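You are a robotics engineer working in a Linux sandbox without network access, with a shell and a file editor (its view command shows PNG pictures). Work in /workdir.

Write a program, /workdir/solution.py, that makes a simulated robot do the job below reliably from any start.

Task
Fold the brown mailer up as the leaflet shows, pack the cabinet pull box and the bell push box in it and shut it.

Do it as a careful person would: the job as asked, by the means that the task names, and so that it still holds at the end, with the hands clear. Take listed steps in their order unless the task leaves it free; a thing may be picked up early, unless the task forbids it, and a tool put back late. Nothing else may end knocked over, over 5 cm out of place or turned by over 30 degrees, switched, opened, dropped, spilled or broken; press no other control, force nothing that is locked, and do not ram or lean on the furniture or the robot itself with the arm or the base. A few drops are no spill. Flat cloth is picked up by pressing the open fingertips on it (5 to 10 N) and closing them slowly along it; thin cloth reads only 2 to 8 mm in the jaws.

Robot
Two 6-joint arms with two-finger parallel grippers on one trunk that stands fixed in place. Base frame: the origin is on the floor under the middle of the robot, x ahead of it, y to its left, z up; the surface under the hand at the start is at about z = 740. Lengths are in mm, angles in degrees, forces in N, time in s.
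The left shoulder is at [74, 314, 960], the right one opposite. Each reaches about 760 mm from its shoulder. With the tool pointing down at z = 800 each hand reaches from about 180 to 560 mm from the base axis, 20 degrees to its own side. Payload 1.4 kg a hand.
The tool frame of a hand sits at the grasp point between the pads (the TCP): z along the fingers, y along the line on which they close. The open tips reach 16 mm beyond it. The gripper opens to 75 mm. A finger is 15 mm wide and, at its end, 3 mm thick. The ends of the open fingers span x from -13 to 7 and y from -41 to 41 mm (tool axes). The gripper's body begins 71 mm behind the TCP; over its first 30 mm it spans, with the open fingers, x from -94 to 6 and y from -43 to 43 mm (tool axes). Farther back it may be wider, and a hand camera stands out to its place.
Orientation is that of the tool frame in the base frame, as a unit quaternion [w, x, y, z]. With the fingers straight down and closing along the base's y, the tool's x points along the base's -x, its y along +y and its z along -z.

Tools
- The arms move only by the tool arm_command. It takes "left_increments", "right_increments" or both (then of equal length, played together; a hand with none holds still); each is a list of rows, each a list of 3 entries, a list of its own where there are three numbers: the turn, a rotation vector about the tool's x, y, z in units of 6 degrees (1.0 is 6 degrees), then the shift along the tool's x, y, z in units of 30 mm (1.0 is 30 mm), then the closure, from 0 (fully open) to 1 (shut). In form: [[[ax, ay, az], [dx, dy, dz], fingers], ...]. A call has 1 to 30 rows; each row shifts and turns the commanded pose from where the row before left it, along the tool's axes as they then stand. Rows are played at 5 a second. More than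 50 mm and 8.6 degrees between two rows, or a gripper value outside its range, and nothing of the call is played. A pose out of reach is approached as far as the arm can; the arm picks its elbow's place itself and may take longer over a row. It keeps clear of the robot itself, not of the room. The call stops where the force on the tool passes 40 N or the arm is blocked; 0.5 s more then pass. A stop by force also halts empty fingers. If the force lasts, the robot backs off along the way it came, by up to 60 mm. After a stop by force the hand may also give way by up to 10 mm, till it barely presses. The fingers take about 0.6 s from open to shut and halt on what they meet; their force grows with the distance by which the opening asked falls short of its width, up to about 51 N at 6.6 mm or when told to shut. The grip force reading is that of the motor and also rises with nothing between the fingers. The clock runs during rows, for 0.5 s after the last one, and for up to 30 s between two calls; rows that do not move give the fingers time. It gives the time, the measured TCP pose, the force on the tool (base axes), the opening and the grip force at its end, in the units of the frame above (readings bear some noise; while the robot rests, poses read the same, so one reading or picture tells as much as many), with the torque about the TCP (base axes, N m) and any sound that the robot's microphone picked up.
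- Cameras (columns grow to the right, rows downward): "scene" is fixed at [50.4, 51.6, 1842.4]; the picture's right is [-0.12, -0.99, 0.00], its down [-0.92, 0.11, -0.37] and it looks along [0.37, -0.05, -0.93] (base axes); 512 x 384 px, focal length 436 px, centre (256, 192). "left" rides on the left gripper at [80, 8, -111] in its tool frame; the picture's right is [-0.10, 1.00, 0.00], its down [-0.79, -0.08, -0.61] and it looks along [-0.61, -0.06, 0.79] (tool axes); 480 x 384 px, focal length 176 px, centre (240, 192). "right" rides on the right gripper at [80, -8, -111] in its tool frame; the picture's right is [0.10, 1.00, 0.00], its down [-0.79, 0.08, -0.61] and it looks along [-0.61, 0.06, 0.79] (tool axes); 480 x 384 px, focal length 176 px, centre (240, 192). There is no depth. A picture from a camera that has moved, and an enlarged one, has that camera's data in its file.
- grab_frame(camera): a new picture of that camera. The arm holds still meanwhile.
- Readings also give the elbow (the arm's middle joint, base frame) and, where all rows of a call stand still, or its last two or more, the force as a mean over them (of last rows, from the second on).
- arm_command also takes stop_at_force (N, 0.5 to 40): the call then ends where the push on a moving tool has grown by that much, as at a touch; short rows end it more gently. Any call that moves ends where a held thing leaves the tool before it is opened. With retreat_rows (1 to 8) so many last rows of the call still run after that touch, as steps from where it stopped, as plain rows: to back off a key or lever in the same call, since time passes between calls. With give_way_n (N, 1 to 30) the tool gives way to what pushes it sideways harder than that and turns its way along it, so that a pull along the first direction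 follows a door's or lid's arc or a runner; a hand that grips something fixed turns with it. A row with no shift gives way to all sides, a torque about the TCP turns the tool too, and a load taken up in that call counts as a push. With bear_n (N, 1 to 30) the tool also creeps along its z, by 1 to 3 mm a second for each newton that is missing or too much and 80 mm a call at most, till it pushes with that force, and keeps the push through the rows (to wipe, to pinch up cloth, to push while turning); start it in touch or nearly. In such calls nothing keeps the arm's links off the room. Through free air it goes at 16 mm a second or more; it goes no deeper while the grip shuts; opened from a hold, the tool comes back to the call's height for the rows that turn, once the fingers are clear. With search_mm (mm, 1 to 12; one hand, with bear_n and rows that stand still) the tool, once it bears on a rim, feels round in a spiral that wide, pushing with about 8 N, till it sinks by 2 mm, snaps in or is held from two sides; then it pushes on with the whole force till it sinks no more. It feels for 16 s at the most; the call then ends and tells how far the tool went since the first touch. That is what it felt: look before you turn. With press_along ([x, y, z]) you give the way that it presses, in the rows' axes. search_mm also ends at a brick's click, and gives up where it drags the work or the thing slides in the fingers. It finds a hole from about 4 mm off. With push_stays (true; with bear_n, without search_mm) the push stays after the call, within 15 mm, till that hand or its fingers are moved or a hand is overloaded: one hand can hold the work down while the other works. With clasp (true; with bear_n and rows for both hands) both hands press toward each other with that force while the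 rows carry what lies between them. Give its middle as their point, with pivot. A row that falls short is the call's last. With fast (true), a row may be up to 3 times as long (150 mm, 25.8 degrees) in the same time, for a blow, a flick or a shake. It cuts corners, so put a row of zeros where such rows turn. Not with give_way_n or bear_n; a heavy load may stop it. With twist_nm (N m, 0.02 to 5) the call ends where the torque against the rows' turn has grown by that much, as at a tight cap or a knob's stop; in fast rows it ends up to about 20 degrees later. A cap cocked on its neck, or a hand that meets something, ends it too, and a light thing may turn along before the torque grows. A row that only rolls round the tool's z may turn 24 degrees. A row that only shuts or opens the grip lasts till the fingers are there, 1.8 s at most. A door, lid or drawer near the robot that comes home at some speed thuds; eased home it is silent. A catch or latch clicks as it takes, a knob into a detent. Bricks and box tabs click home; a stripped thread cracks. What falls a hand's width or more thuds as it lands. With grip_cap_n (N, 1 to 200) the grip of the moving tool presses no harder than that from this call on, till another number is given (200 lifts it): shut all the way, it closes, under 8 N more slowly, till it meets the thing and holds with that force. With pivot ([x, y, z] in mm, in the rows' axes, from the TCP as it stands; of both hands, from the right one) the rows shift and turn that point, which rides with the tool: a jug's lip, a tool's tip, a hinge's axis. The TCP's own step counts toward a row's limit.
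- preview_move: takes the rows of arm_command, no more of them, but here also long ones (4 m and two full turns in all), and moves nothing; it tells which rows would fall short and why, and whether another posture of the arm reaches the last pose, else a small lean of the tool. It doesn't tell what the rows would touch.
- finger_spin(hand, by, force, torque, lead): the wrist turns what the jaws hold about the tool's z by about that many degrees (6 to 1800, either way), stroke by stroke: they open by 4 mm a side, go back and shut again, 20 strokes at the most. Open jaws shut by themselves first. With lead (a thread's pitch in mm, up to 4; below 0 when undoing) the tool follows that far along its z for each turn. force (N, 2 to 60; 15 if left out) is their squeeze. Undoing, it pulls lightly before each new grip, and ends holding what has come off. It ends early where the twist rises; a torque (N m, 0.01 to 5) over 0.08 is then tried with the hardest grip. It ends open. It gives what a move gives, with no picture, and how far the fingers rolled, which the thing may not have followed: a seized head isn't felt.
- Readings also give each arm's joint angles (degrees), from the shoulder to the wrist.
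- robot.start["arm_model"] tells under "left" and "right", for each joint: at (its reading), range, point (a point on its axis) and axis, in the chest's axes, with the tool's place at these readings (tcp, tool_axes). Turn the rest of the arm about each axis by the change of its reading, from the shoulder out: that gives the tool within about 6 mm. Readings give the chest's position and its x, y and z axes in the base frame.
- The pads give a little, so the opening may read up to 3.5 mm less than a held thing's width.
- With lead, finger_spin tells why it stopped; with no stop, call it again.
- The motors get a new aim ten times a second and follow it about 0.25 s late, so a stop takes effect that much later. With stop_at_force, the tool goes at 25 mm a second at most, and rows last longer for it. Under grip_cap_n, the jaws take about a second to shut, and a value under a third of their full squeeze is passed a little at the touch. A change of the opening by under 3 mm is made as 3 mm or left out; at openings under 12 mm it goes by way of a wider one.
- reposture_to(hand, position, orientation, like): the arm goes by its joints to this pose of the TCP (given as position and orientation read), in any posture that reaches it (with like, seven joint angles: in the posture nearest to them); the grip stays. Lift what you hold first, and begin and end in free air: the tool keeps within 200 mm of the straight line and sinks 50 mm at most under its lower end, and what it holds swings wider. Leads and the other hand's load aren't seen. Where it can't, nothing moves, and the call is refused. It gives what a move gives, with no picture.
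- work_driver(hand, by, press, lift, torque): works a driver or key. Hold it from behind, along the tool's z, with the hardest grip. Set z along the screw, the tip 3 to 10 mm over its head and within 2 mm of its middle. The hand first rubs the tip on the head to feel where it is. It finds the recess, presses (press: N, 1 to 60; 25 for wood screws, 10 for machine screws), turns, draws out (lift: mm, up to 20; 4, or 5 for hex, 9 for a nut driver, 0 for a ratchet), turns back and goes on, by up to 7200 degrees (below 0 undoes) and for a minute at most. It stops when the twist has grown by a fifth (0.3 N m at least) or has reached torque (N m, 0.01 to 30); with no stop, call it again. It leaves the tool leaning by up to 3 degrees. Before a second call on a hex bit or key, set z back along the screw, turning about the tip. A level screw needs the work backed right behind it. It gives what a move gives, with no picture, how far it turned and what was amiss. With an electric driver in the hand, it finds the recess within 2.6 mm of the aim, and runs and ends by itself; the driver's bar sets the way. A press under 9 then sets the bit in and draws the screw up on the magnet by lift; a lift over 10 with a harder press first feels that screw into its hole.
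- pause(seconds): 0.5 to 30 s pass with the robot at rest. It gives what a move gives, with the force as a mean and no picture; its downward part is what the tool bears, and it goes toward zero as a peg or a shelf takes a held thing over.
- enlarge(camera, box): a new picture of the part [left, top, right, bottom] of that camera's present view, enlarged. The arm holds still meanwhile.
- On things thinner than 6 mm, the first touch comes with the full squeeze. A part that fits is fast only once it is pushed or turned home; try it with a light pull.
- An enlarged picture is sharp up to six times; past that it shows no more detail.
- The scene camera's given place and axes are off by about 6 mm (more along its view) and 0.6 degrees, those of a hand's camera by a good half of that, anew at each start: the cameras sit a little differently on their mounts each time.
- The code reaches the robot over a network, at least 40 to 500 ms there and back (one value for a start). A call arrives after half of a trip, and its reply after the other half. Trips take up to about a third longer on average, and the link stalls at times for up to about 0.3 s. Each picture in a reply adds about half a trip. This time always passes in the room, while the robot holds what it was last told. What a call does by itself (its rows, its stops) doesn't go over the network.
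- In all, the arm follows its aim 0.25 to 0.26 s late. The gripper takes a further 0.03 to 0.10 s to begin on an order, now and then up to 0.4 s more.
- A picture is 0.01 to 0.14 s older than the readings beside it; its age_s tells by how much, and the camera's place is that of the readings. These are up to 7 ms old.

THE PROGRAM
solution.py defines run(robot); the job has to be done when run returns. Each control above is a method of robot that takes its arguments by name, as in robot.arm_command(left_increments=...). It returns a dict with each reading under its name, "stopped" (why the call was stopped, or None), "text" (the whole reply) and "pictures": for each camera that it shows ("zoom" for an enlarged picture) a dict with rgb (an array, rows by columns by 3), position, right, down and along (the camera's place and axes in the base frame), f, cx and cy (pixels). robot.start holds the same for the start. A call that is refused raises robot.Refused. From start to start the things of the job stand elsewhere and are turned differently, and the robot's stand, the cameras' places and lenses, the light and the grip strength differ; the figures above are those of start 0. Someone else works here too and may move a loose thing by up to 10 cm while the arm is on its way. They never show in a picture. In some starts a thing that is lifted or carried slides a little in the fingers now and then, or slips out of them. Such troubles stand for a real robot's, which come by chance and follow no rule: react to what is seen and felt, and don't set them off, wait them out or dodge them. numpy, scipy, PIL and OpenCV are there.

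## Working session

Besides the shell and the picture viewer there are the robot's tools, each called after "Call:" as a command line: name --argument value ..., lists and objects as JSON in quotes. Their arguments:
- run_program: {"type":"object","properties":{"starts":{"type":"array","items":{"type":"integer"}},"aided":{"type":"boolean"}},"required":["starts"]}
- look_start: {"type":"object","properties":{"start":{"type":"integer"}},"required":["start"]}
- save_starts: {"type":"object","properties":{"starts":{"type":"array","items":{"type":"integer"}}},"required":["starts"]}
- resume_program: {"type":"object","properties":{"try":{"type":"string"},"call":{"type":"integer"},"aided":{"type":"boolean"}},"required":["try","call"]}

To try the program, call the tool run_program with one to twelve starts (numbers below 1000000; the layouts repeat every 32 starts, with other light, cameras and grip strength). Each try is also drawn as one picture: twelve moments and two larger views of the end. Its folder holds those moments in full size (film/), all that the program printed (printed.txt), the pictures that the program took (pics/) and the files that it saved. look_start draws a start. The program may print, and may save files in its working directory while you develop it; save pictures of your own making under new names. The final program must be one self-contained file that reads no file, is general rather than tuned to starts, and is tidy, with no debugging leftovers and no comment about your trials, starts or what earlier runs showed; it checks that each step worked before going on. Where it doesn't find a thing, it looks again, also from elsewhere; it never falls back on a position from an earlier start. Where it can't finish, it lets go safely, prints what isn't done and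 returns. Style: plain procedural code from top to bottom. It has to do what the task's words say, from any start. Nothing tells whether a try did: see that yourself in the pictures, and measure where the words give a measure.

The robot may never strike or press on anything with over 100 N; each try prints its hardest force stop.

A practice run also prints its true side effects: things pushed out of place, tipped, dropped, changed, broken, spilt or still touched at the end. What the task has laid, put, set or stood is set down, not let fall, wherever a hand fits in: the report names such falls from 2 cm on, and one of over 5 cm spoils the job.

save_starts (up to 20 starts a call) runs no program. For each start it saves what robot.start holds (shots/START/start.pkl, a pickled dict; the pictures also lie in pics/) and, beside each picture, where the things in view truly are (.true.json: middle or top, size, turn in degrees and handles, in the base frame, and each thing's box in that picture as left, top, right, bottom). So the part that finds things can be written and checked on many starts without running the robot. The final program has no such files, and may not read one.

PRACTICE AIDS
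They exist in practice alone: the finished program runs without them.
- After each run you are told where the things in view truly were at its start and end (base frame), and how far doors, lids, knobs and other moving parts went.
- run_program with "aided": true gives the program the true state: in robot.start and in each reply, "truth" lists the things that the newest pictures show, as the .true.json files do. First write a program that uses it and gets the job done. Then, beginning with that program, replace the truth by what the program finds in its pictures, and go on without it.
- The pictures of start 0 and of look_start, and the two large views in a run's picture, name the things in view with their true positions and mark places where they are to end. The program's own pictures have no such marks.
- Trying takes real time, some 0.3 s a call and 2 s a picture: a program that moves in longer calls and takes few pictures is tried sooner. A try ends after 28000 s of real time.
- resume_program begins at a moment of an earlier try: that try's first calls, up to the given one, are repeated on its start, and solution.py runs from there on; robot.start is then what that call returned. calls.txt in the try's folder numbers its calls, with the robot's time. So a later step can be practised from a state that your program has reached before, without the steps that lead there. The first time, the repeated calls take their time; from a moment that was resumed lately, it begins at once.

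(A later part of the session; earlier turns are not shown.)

```bash
cd /workdir
awk '/\[shut the lid/{p=1} p' runs/061_start184/trace.txt | sed -E 's/ (RI|RT|LI|LT)=[0-9]+//g' | cut -c1-170; for s in 168 170 166 177; do echo "=== $s"; awk '/\[shut the lid/{p=1} p' runs/061_start$s/trace.txt | sed -E 's/ (RI|RT|LI|LT|RW)=[0-9]+//g' | cut -c1-150 | head -12; done
```

```text
[shut the lid @670 t=1406 cpu=44]
    . pinch r tip=55,-63,41 err=0,-1,-1 F=-5,-3,1 g=3 436,4,742,-88,0 lid=-6 RW=23
    . lean r tip=55,-67,38 err=-0,-5,-4 F=2,-1,14 g=3 448,13,742,-91,0 lid=-6 RW=23
look #110 0.73 443,10,-91 LW=-3 lid=-7 RW=23
    . wing 15 l tip=-127,62,113 err=2,-8,-1 F=9,4,-2 g=15 449,11,742,-92,0 LW=19
    . wing 40 l tip=-117,52,114 err=3,-9,-1 F=9,6,-2 g=30 448,12,743,-92,1 LW=40
    . wing 65 l tip=-102,54,122 err=4,-2,3 F=8,4,-1 g=40 448,11,743,-92,2 LW=58
    . wing 90 l tip=-84,48,125 err=6,-5,0 F=8,4,-1 g=47 448,11,742,-92,0 LW=97 lid=-5
    . wing 115 l tip=-70,50,131 err=3,-3,0 F=8,5,-1 g=38 448,11,742,-92,0 LW=116 lid=-6
    . wing 138 l tip=-66,54,132 err=-3,-4,-3 F=-0,3,0 g=29 449,11,742,-92,0 LW=130 lid=-5
    . pinch l tip=-64,67,133 err=-7,-2,-1 F=-9,4,-0 g=5 448,10,742,-92,1 LW=172 lid=-7
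look #112 0.89 443,3,-90 LW=171 lid=-6 RW=23
    . pinch r tip=64,79,209 err=-1,2,3 F=-6,1,0 g=2 449,5,742,-89,0 LW=172 lid=-7 RW=23
    . flap r tip=64,50,189 err=-1,-4,0 F=-0,-3,4 g=2 449,4,742,-88,0 LW=172 lid=-7 RW=23
    . wing 15 r tip=127,59,114 err=-1,-9,0 F=4,-2,-2 g=14 449,4,742,-88,0 flap=49 LW=172 lid=-7 RW=29
    . wing 40 r tip=115,52,117 err=-5,-9,2 F=8,-4,-2 g=30 449,4,742,-88,0 flap=49 LW=172 lid=-7 RW=54
    . wing 65 r tip=99,49,122 err=-7,-7,3 F=8,-4,-2 g=41 449,4,742,-88,0 flap=49 LW=172 lid=-7 RW=78
    . wing 90 r tip=84,49,130 err=-6,-3,5 F=6,-3,-1 g=48 449,4,742,-88,0 flap=49 LW=172 lid=-7 RW=97
    . wing 115 r tip=72,52,133 err=-2,-0,3 F=7,-4,-2 g=38 448,4,742,-89,0 flap=49 LW=172 lid=-7 RW=116
    . wing 138 r tip=67,54,134 err=4,-3,-2 F=-5,-3,-1 g=29 447,5,742,-89,0 flap=49 LW=172 lid=-7 RW=131
    . wing r tip=64,64,134 err=7,-2,-0 F=-10,-3,-1 g=10 447,4,742,-89,0 flap=49 LW=172 lid=-8 RW=166
    . wing 140 r tip=65,58,132 err=4,-0,-3 F=8,-1,-2 g=28 447,4,742,-89,0 flap=49 LW=172 lid=-8 RW=139
    . wing 115 r tip=74,52,132 err=1,0,1 F=7,0,-3 g=40 447,4,742,-89,0 flap=49 LW=172 lid=-8 RW=119
    . wing 90 r tip=90,52,131 err=0,0,6 F=-7,2,0 g=48 447,4,742,-89,0 flap=49 LW=172 lid=-8 RW=96
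look #114 0.82 440,2,-90 flap=48 LW=171 lid=-7 RW=96
    . tipped l tip=-62,-1,100 err=-5,-6,-4 F=2,2,6 g=5 444,-2,741,-87,0 flap=49 LW=172 lid=54 RW=95
    . wing 140 l tip=-63,16,124 err=-1,-6,1 F=5,-2,-3 g=28 446,-9,741,-87,0 flap=48 LW=125 lid=26 RW=95
    . wing 115 l tip=-72,13,120 err=2,-5,4 F=1,-1,1 g=39 446,-9,741,-87,0 flap=48 LW=104 lid=26 RW=95
    . wing 90 l tip=-89,18,116 err=1,-4,6 F=-5,-1,2 g=48 446,-9,741,-87,0 flap=48 LW=104 lid=26 RW=95
look #116 0.78 440,-11,-87 flap=47 LW=104 lid=27 RW=96
[shut the lid @760 t=1578 cpu=48]
    . tuck (48, 72) r tip=6,-44,141 err=2,-2,-3 F=-1,-2,0 g=37 445,-10,741,-86,0 flap=66 LW=103 lid=54 RW=95
    . tuck (50, 88) r tip=9,-45,123 err=5,-6,-10 F=-5,-1,1 g=37 445,-11,741,-86,0 flap=77 LW=103 lid=60 RW=95
    . tuck (52, 103) r tip=10,-38,119 err=5,-4,-5 F=-12,-6,4 g=38 445,-11,741,-86,0 flap=100 LW=103 lid=60 RW=95
    . tuck (55, 115) r tip=10,-34,112 err=5,-4,-4 F=-15,-9,7 g=38 451,-10,741,-84,0 flap=99 LW=103 lid=64 RW=95
    . tuck (62, 115) r tip=10,-35,100 err=5,-1,-3 F=-2,-0,4 g=37 455,-9,741,-83,0 flap=94 LW=103 lid=70 RW=95
    . tuck (69, 112) r tip=6,-38,87 err=2,-0,-2 F=-5,-4,8 g=37 456,-8,741,-84,0 LW=103 lid=76 RW=95
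    . home r tip=9,-68,60 err=4,-6,-1 F=-3,-2,16 g=75 456,-7,741,-84,0 flap=39 LW=103 lid=87 RW=95
look #119 0.75 452,-11,-84 flap=47 LW=101 lid=54 RW=97
[shut the lid @799 t=1653 cpu=50]
    . tuck (48, 72) r tip=8,-51,126 err=3,-3,-6 F=-3,-0,-1 g=37 454,-9,741,-83,0 flap=65 LW=103 lid=62 RW=95
    . tuck (50, 88) r tip=9,-44,122 err=4,-2,-3 F=-6,-3,-1 g=37 454,-9,741,-82,0 flap=83 LW=103 lid=62 RW=95
    . tuck (52, 103) r tip=11,-38,116 err=6,-2,-5 F=-11,-9,3 g=38 457,-11,742,-80,0 flap=97 LW=103 lid=64 RW=95
    . tuck (55, 115) r tip=12,-32,112 err=7,-2,-4 F=-7,-4,7 g=38 463,-9,741,-78,0 flap=96 LW=103 lid=67 RW=95
    . tuck (62, 115) r tip=11,-38,97 err=6,-4,-6 F=-8,-6,1 g=38 463,-9,741,-78,0 LW=103 lid=74 RW=95
    . tuck (69, 112) r tip=7,-40,87 err=2,-2,-2 F=-5,-4,0 g=37 466,-6,741,-79,0 flap=86 LW=103 lid=78 RW=95
    . home r tip=9,-72,61 err=4,-9,-0 F=-4,-1,15 g=75 466,-6,741,-79,0 flap=39 LW=103 lid=87 RW=95
look #122 0.73 461,-10,-79 flap=45 LW=101 lid=54 RW=96
[shut the lid @837 t=1725 cpu=52]
    . tuck (48, 72) r tip=6,-50,128 err=1,-1,-3 F=-3,0,-2 g=37 463,-8,741,-78,0 flap=65 LW=103 lid=61 RW=95
    . tuck (50, 88) r tip=7,-47,118 err=2,-4,-6 F=-6,-1,-2 g=37 463,-8,741,-78,0 flap=80 LW=103 lid=64 RW=95
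    . tuck (52, 103) r tip=12,-38,114 err=7,-2,-5 F=-8,-7,-1 g=38 467,-11,742,-74,0 flap=96 LW=103 lid=66 RW=95
    . tuck (55, 115) r tip=11,-31,115 err=6,-1,-2 F=-8,-6,7 g=38 473,-7,741,-72,0 flap=96 LW=103 lid=66 RW=95
    . tuck (62, 115) r tip=10,-37,99 err=5,-3,-4 F=-8,-7,4 g=38 473,-7,741,-72,0 LW=103 lid=74 RW=95
    . tuck (69, 112) r tip=8,-40,86 err=3,-2,-3 F=-9,-8,6 g=37 474,-5,741,-72,0 flap=85 LW=103 lid=79 RW=95
    . home r tip=8,-74,61 err=4,-11,0 F=-2,-0,15 g=75 473,-5,741,-72,0 flap=40 LW=103 lid=87 RW=95
look #125 0.47 468,-9,-73 flap=92 LW=101 lid=92 RW=97  ## TRUE 473,-5,741,-72,0 d=3 flap:49 lid:55
look #127 0.70 468,-7,-73 flap=49 LW=101 lid=55 RW=97
[shut the lid @882 t=1806 cpu=54]
    . tuck (48, 72) r tip=7,-51,124 err=2,-2,-6 F=-1,-0,-2 g=37 472,-6,741,-72,0 flap=65 LW=103 lid=62 RW=95
    . tuck (50, 88) r tip=8,-46,121 err=3,-2,-2 F=-1,-1,-0 g=37 472,-6,741,-72,0 flap=82 LW=103 lid=62 RW=95
    . tuck (52, 103) r tip=8,-41,114 err=3,-5,-5 F=-12,-6,2 g=37 472,-6,741,-72,0 flap=98 LW=103 lid=64 RW=95
    . tuck (55, 115) r tip=12,-31,114 err=7,-1,-2 F=-7,-7,5 g=37 481,-6,741,-66,0 flap=98 LW=103 lid=64 RW=95
    . tuck (62, 115) r tip=9,-36,97 err=5,-2,-6 F=-4,-6,1 g=37 482,-4,742,-66,0 LW=103 lid=73 RW=95
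    . tuck (69, 112) r tip=7,-39,87 err=2,-2,-3 F=-5,-6,0 g=37 481,-2,741,-67,0 LW=103 lid=78 RW=95
    . home r tip=7,-73,60 err=2,-11,-1 F=1,1,14 g=75 481,-1,741,-67,0 flap=38 LW=103 lid=87 RW=95
look #130 0.56 474,-4,-68 flap=116 LW=122 lid=87 RW=95  ## TRUE 481,-1,741,-67,0 d=1 flap:46 LW:103 lid:55
[shut the lid @923 t=1881 cpu=56]
   glance right 66 182 [5.1 0.5]
   HITCH the mailer has been moved
look #133 0.53 477,-3,-68 flap=116 LW=121 lid=89 RW=94  ## TRUE 483,1,741,-67,0 d=2 flap:46 LW:103 lid:55
[shut the lid @936 t=1904 cpu=57]
    . home r tip=4,-64,57 err=-1,-2,-4 F=0,3,14 g=75 501,17,741,-67,0 flap=9 LW=103 lid=88 RW=95
look #135 0.54 496,12,-67 flap=93 LW=121 lid=90 RW=97  ## TRUE 501,17,741,-67,0 d=3 flap:27 LW:103 lid:56
DONE
=== 168
[shut the lid @693 t=1238 cpu=60]
    . pinch r tip=55,-62,42 err=0,-1,0 F=0,1,0 g=2 435,-4,742,-92,0 
    . lean r tip=57,-64,40 err=2,-2,-2 F=2,2,14 g=2 435,-4,742,-92,0 
look #113 0.74 432,6,-90 LW=-3
    . wing 15 l tip=-128,58,111 err=-0,-6,-4 F=7,4,-2 g=15 435,-4,742,-92,0 LW=14
    . wing 40 l tip=-120,50,111 err=-0,-7,-3 F=8,5,-1 g=30 434,-4,742,-92,0 LW=34
    . wing 65 l tip=-105,53,121 err=1,2,3 F=8,6,-1 g=40 434,-4,742,-91,1 LW=47 lid=7
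    . wing 90 l tip=-97,58,124 err=-7,11,0 F=7,6,-2 g=48 434,-5,743,-92,1 LW=63 lid=8
    . wing 115 l tip=-89,60,125 err=-15,14,-5 F=8,7,-3 g=38 435,-11,742,-93,1 LW=58 lid=8
    . wing 138 l tip=-73,68,130 err=-11,17,-5 F=1,4,-2 g=29 435,-13,742,-93,1 LW=31 lid=8
    . pinch l tip=-60,65,134 err=-3,4,-1 F=-6,0,0 g=0 435,-13,742,-93,0 LW=31
   HITCH the wing was missed
=== 170
[shut the lid @697 t=1360 cpu=45]
    . pinch r tip=55,-62,41 err=0,-0,-1 F=0,-0,3 g=2 429,9,741,-89,0
    . lean r tip=56,-65,39 err=1,-4,-3 F=-0,-1,14 g=2 440,18,741,-91,0
look #116 0.73 440,11,-92 LW=-3
    . wing 15 l tip=-115,54,118 err=13,-9,4 F=8,4,-2 g=14 442,14,743,-93,2 LW=25
    . wing 40 l tip=-109,46,117 err=11,-10,3 F=7,4,-3 g=29 441,14,744,-92,2 LW=46
    . wing 65 l tip=-87,35,125 err=19,-15,7 F=6,4,-1 g=41 441,14,741,-92,0
    . wing 90 l tip=-81,41,132 err=9,-5,8 F=7,6,-1 g=48 442,12,742,-94,0 LW=94
    . wing 115 l tip=-74,47,134 err=-0,1,5 F=7,9,-2 g=38 445,8,742,-96,0 LW=97 lid=3
    . wing 138 l tip=-70,54,136 err=-8,4,1 F=1,7,-2 g=29 446,6,742,-97,0 LW=101 lid=3
    . pinch l tip=-50,53,141 err=7,-8,7 F=-8,1,0 g=0 446,3,741,-97,0 LW=126 lid=-5
   HITCH the wing was missed
=== 166
[shut the lid @738 t=1333 cpu=45]
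    . pinch r tip=54,-62,42 err=-1,-1,-0 F=-4,-4,1 g=3 408,15,742,-87,0 
    . lean r tip=55,-68,40 err=-0,-6,-2 F=-1,0,14 g=3 426,24,741,-90,0 
look #126 0.70 434,16,-91 LW=-3
    . wing 15 l tip=-123,54,119 err=6,-10,4 F=8,4,-2 g=15 428,21,743,-91,1 LW=25
    . wing 40 l tip=-113,44,118 err=6,-13,3 F=8,6,-3 g=30 428,22,743,-91,2 LW=49 lid=5
    . wing 65 l tip=-94,39,128 err=12,-12,10 F=6,5,-2 g=40 428,21,742,-91,0 LW=81 lid=3
    . wing 90 l tip=-84,41,134 err=6,-6,10 F=5,6,-2 g=47 428,21,742,-91,0 LW=94
    . wing 115 l tip=-78,47,136 err=-4,1,6 F=7,9,-0 g=38 431,18,742,-93,0 LW=97 lid=3
    . wing 138 l tip=-74,55,137 err=-12,4,2 F=-1,6,-4 g=29 432,16,742,-94,0 LW=100
    . pinch l tip=-58,57,142 err=-1,-4,7 F=-7,2,1 g=0 433,13,741,-95,0 LW=121 lid=-5
   HITCH the wing was missed
=== 177
[shut the lid @664 t=1159 cpu=43]
    . pinch r tip=55,-62,42 err=-0,-0,-0 F=-5,-1,1 g=2 429,8,742,-89,0
    . lean r tip=58,-68,39 err=3,-7,-3 F=-1,-2,16 g=2 439,13,741,-91,0
look #111 0.71 438,8,-92 LW=-3
    . wing 15 l tip=-128,58,117 err=0,-6,2 F=7,3,-3 g=14 439,13,742,-91,0 LW=16
    . wing 40 l tip=-120,50,117 err=-1,-7,2 F=8,6,-1 g=30 439,13,742,-91,1 LW=35
    . wing 65 l tip=-104,49,125 err=3,-2,7 F=7,4,-1 g=40 439,13,743,-91,1 LW=61 lid=5
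    . wing 90 l tip=-85,44,131 err=5,-3,7 F=6,4,-1 g=47 439,13,742,-91,0 LW=98
    . wing 115 l tip=-69,44,137 err=4,-2,7 F=8,4,-1 g=38 439,12,742,-92,0 LW=120
    . wing 138 l tip=-64,50,140 err=-2,-1,5 F=-3,2,-2 g=28 440,12,742,-92,0 LW=134
  >> stopped in row 4 (left hand): the held thing left the tool; the commanded pose is now the measured one
    . pinch l tip=-62,63,140 err=-5,1,6 F=-4,3,-0 g=6 440,11,742,-92,0 LW=172
```

View /workdir/runs/061_start184/film.png

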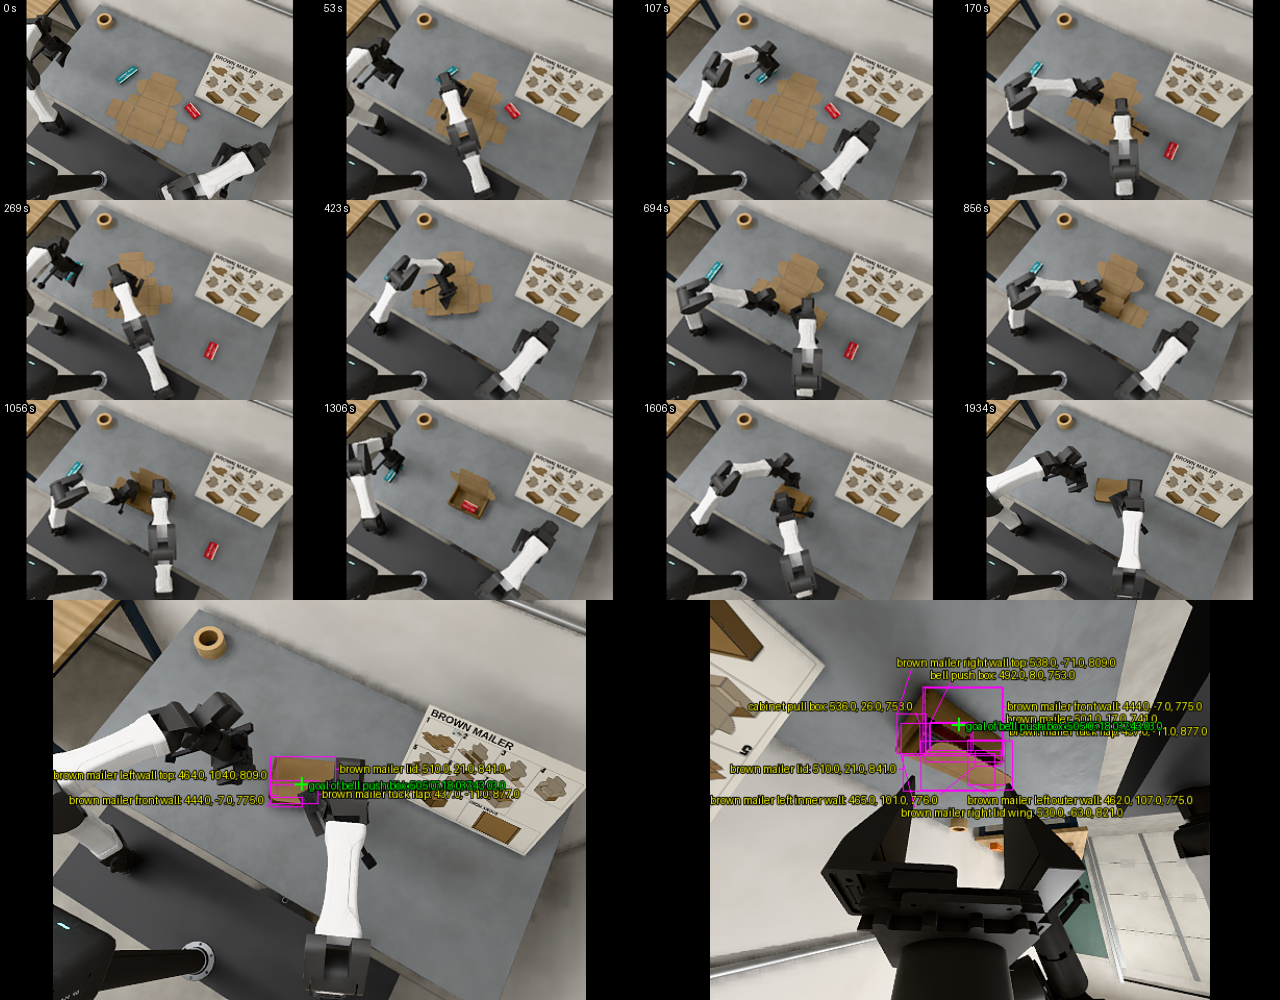

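```bash
cd /workdir; python3 - <<'P'
import glob,re
for f in sorted(glob.glob('runs/0[56][0-9]_start*/trace.txt')):
    out=[];
    for l in open(f):
        m=re.match(r'\s+\. (tuck \(.*?\)|home) r tip=(\S+) err=(\S+) F=(\S+) g=\d+ (\S+) (.*)',l)
        if m:
            A=dict(re.findall(r'(\w+)=(-?\d+)',m[6])); e=m[3].split(',')
            out.append(f"{A.get('lid','90')}/{A.get('flap','90')}({e[1]},{e[2]})")
            if m[1]=='home': print(f[5:8],f.split('start')[1][:3],' '.join(out)); out=[]
P
```

```text
056 1/t 53/65(-3,-5) 57/81(-4,-7) 57/104(-1,-3) 60/115(1,-1) 67/115(1,-2) 69/115(3,2) 84/95(1,6)
056 1/t 81/98(-6,-5) 81/98(1,-0) 81/98(4,2) 81/98(4,3) 81/98(1,0) 81/97(3,3) 90/90(5,13)
058 70/ 53/66(-3,-6) 55/84(-2,-5) 55/107(1,-2) 59/115(0,-2) 66/115(-1,-2) 70/115(1,0) 91/90(-4,-6)
058 91/ 50/70(-3,-4) 52/90(-1,-4) 48/112(6,4) 50/115(1,1) 59/115(2,1) 69/115(2,-0) 91/90(-3,-6)
059 112 54/66(-3,-5) 58/81(-5,-7) 58/112(1,-1) 62/115(1,-2) 68/115(0,-1) 70/115(3,2) 84/96(-0,3)
059 115 52/67(-2,-3) 56/81(-3,-6) 54/112(3,-0) 59/115(0,-1) 67/115(-1,-2) 71/115(1,0) 84/95(-0,2)
059 115 91/90(-6,-7)
059 125 51/64(-1,-2) 57/80(-4,-7) 54/111(3,1) 60/115(0,-2) 68/115(0,-2) 73/115(1,-2) 91/90(-5,-7)
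059 98/ 53/64(-3,-4) 57/80(-3,-5) 48/112(6,4) 50/115(3,3) 58/115(4,4) 67/115(4,3) 91/90(-7,-6)
059 99/ 53/64(-2,-4) 56/80(-4,-5) 55/111(3,-1) 58/115(1,0) 66/115(1,0) 73/115(2,-1) 91/90(-3,-7)
060 128 52/66(-1,-3) 57/79(-4,-7) 56/106(0,-2) 61/115(-0,-3) 68/115(0,-3) 73/115(1,-1) 91/90(-5,-7)
060 130 50/66(-1,-0) 56/84(-3,-5) 55/107(1,-0) 60/115(1,-1) 68/115(1,-2) 71/115(3,1) 91/90(-2,-6)
060 133 52/68(-3,-5) 53/90(-1,-5) 47/113(4,1) 50/115(3,3) 58/115(4,3) 65/115(5,5) 91/90(-6,-6)
060 135 53/69(-3,-5) 57/90(-4,-6) 56/115(1,-1) 63/115(-1,-4) 69/115(-2,-3) 73/115(3,2) 91/90(-2,-6)
060 136 50/67(-1,-1) 56/81(-4,-5) 54/107(2,-0) 59/115(0,-3) 66/115(0,-2) 70/115(2,1) 91/90(-5,-6)
060 147 52/66(-2,-4) 55/83(-2,-4) 55/109(2,-1) 60/115(-0,-2) 67/115(0,-1) 74/115(0,-1) 91/90(-4,-6)
060 151 50/68(-2,-3) 52/86(-1,-2) 51/111(5,3) 57/115(1,-1) 65/115(-0,-3) 71/115(1,-1) 91/90(-5,-6)
060 158 51/68(-2,-4) 56/83(-4,-6) 53/113(3,2) 59/115(0,-2) 67/115(-1,-3) 72/115(1,-1) 91/90(-3,-7)
060 159 52/66(-3,-4) 55/84(-3,-5) 53/110(3,0) 58/115(-0,-1) 66/115(0,-2) 72/115(1,-2) 69/103(7,14)
060 159 91/90(-7,-7)
061 160 52/66(-3,-4) 55/84(-2,-3) 54/114(3,0) 60/115(-0,-2) 68/115(0,-3) 70/115(2,2) 91/90(-6,-7)
061 165 53/66(-4,-6) 55/83(-3,-5) 53/112(3,1) 58/115(-1,1) 66/115(-1,-3) 73/115(0,-2) 91/90(-4,-6)
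061 166 52/66(-2,-4) 56/83(-3,-5) 56/104(0,-1) 60/115(-0,-2) 67/115(1,-2) 74/115(1,-1) 91/90(-3,-6)
061 168 52/67(-2,-4) 56/85(-3,-6) 55/109(1,-0) 59/115(2,-1) 66/115(0,-2) 68/115(3,3) 91/90(-4,-6)
061 169 53/66(-2,-3) 58/80(-4,-7) 56/112(3,-0) 62/115(2,-1) 69/115(1,-3) 70/115(3,3) 91/90(-1,-5)
061 170 53/66(-4,-5) 55/84(-3,-5) 53/111(3,1) 53/115(2,1) 61/115(3,0) 67/115(4,3) 91/90(-8,-6)
061 172 50/68(-1,-0) 56/84(-4,-5) 56/112(1,-1) 62/115(-0,-5) 68/115(-0,-3) 73/115(1,-1) 91/90(-2,-5)
061 177 51/67(-2,-3) 55/84(-2,-3) 49/112(3,-2) 52/115(-0,-1) 59/115(0,1) 69/115(3,1) 91/90(-8,-6)
061 179 53/67(-3,-6) 55/84(-2,-5) 53/114(4,2) 60/115(-1,-3) 67/115(-1,-3) 70/115(1,1) 91/90(-3,-6)
061 184 54/66(-2,-3) 60/77(-6,-10) 60/100(-4,-5) 64/99(-4,-4) 70/94(-1,-3) 76/90(-0,-2) 87/39(-6,-1)
061 184 62/65(-3,-6) 62/83(-2,-3) 64/97(-2,-5) 67/96(-2,-4) 74/90(-4,-6) 78/86(-2,-2) 87/39(-9,-0)
061 184 61/65(-1,-3) 64/80(-4,-6) 66/96(-2,-5) 66/96(-1,-2) 74/90(-3,-4) 79/85(-2,-3) 87/40(-11,0)
061 184 62/65(-2,-6) 62/82(-2,-2) 64/98(-5,-5) 64/98(-1,-2) 73/90(-2,-6) 78/90(-2,-3) 87/38(-11,-1)
061 184 88/9(-2,-4)
061 189 52/67(-3,-4) 55/86(-2,-5) 53/112(4,1) 58/115(0,-0) 66/115(0,-2) 71/115(2,0) 91/90(-4,-6)
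061 190 51/66(-0,-2) 57/80(-4,-6) 57/106(0,-2) 60/115(1,-1) 67/115(1,-2) 69/115(3,1) 91/90(-2,-6)
```

```bash
cd /workdir && wc -l dev/*.py solution.py && cat b.sh d.sh
```

```text
    15 dev/aid.py
   230 dev/arm.py
    85 dev/base.py
    20 dev/cal2.py
    41 dev/calstudy.py
    24 dev/check.py
   158 dev/clear.py
   114 dev/dbg.py
    18 dev/e1.py
    62 dev/e10.py
    18 dev/e11.py
    27 dev/e12.py
    22 dev/e13.py
    15 dev/e14.py
    23 dev/e15.py
    20 dev/e16.py
    28 dev/e17.py
    30 dev/e18.py
    12 dev/e19.py
    23 dev/e2.py
     5 dev/e20.py
    13 dev/e21.py
    17 dev/e22.py
    13 dev/e23.py
    11 dev/e24.py
     9 dev/e25.py
    19 dev/e3.py
    30 dev/e4.py
    11 dev/e5.py
    36 dev/e6.py
    30 dev/e7.py
    42 dev/e8.py
    38 dev/e9.py
    48 dev/flatfit.py
    27 dev/fric.py
   979 dev/job.py
   873 dev/job_054.py
   855 dev/job_056.py
   906 dev/job_057.py
   930 dev/job_058.py
   967 dev/job_059.py
   975 dev/job_060.py
   482 dev/job_old.py
    30 dev/lib.py
   107 dev/model.py
    67 dev/motion.py
   402 dev/sight.py
   366 dev/sight_056.py
   369 dev/sight_057.py
   395 dev/sight_058.py
  2084 solution.py
 12121 total
#!/bin/bash
# b.sh "stop prefixes, comma separated" [run:call ...]
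cd /workdir/dev; cat base.py model.py arm.py clear.py sight.py job.py dbg.py e25.py > ../solution.py
python3 - "$@" >> ../solution.py <<'P'
import sys,base64,glob
a=sys.argv[1:]
if a and a[0]: print('STOP =',tuple(a[0].split(',')))
if a[1:]: print('RESUME =',[base64.b64encode(open(sorted(glob.glob('/workdir/runs/'+x.split(':')[0]+'*'))[-1]+'/mark_'+x.split(':')[1]+'.pkl','rb').read()).decode() for x in a[1:]])
P
python3 -m py_compile ../solution.py
#!/bin/bash
f(){ python3 dry.py $1 -v 2>&1 | grep -v "'ease'\|^\[ [a-fl-z]\|shut_lid'\] {'[lr]:\(lid\|flap\)\|fold_wing.*wing': -\?[012]}\|^DONE\|right front ear': 0}" > /tmp/d$1.txt; }
export -f f; echo $@ | tr ' ' '\n' | xargs -P2 -I{} bash -c 'f {}'
for s in $@; do echo "== $s"; cat /tmp/d$s.txt; done
```

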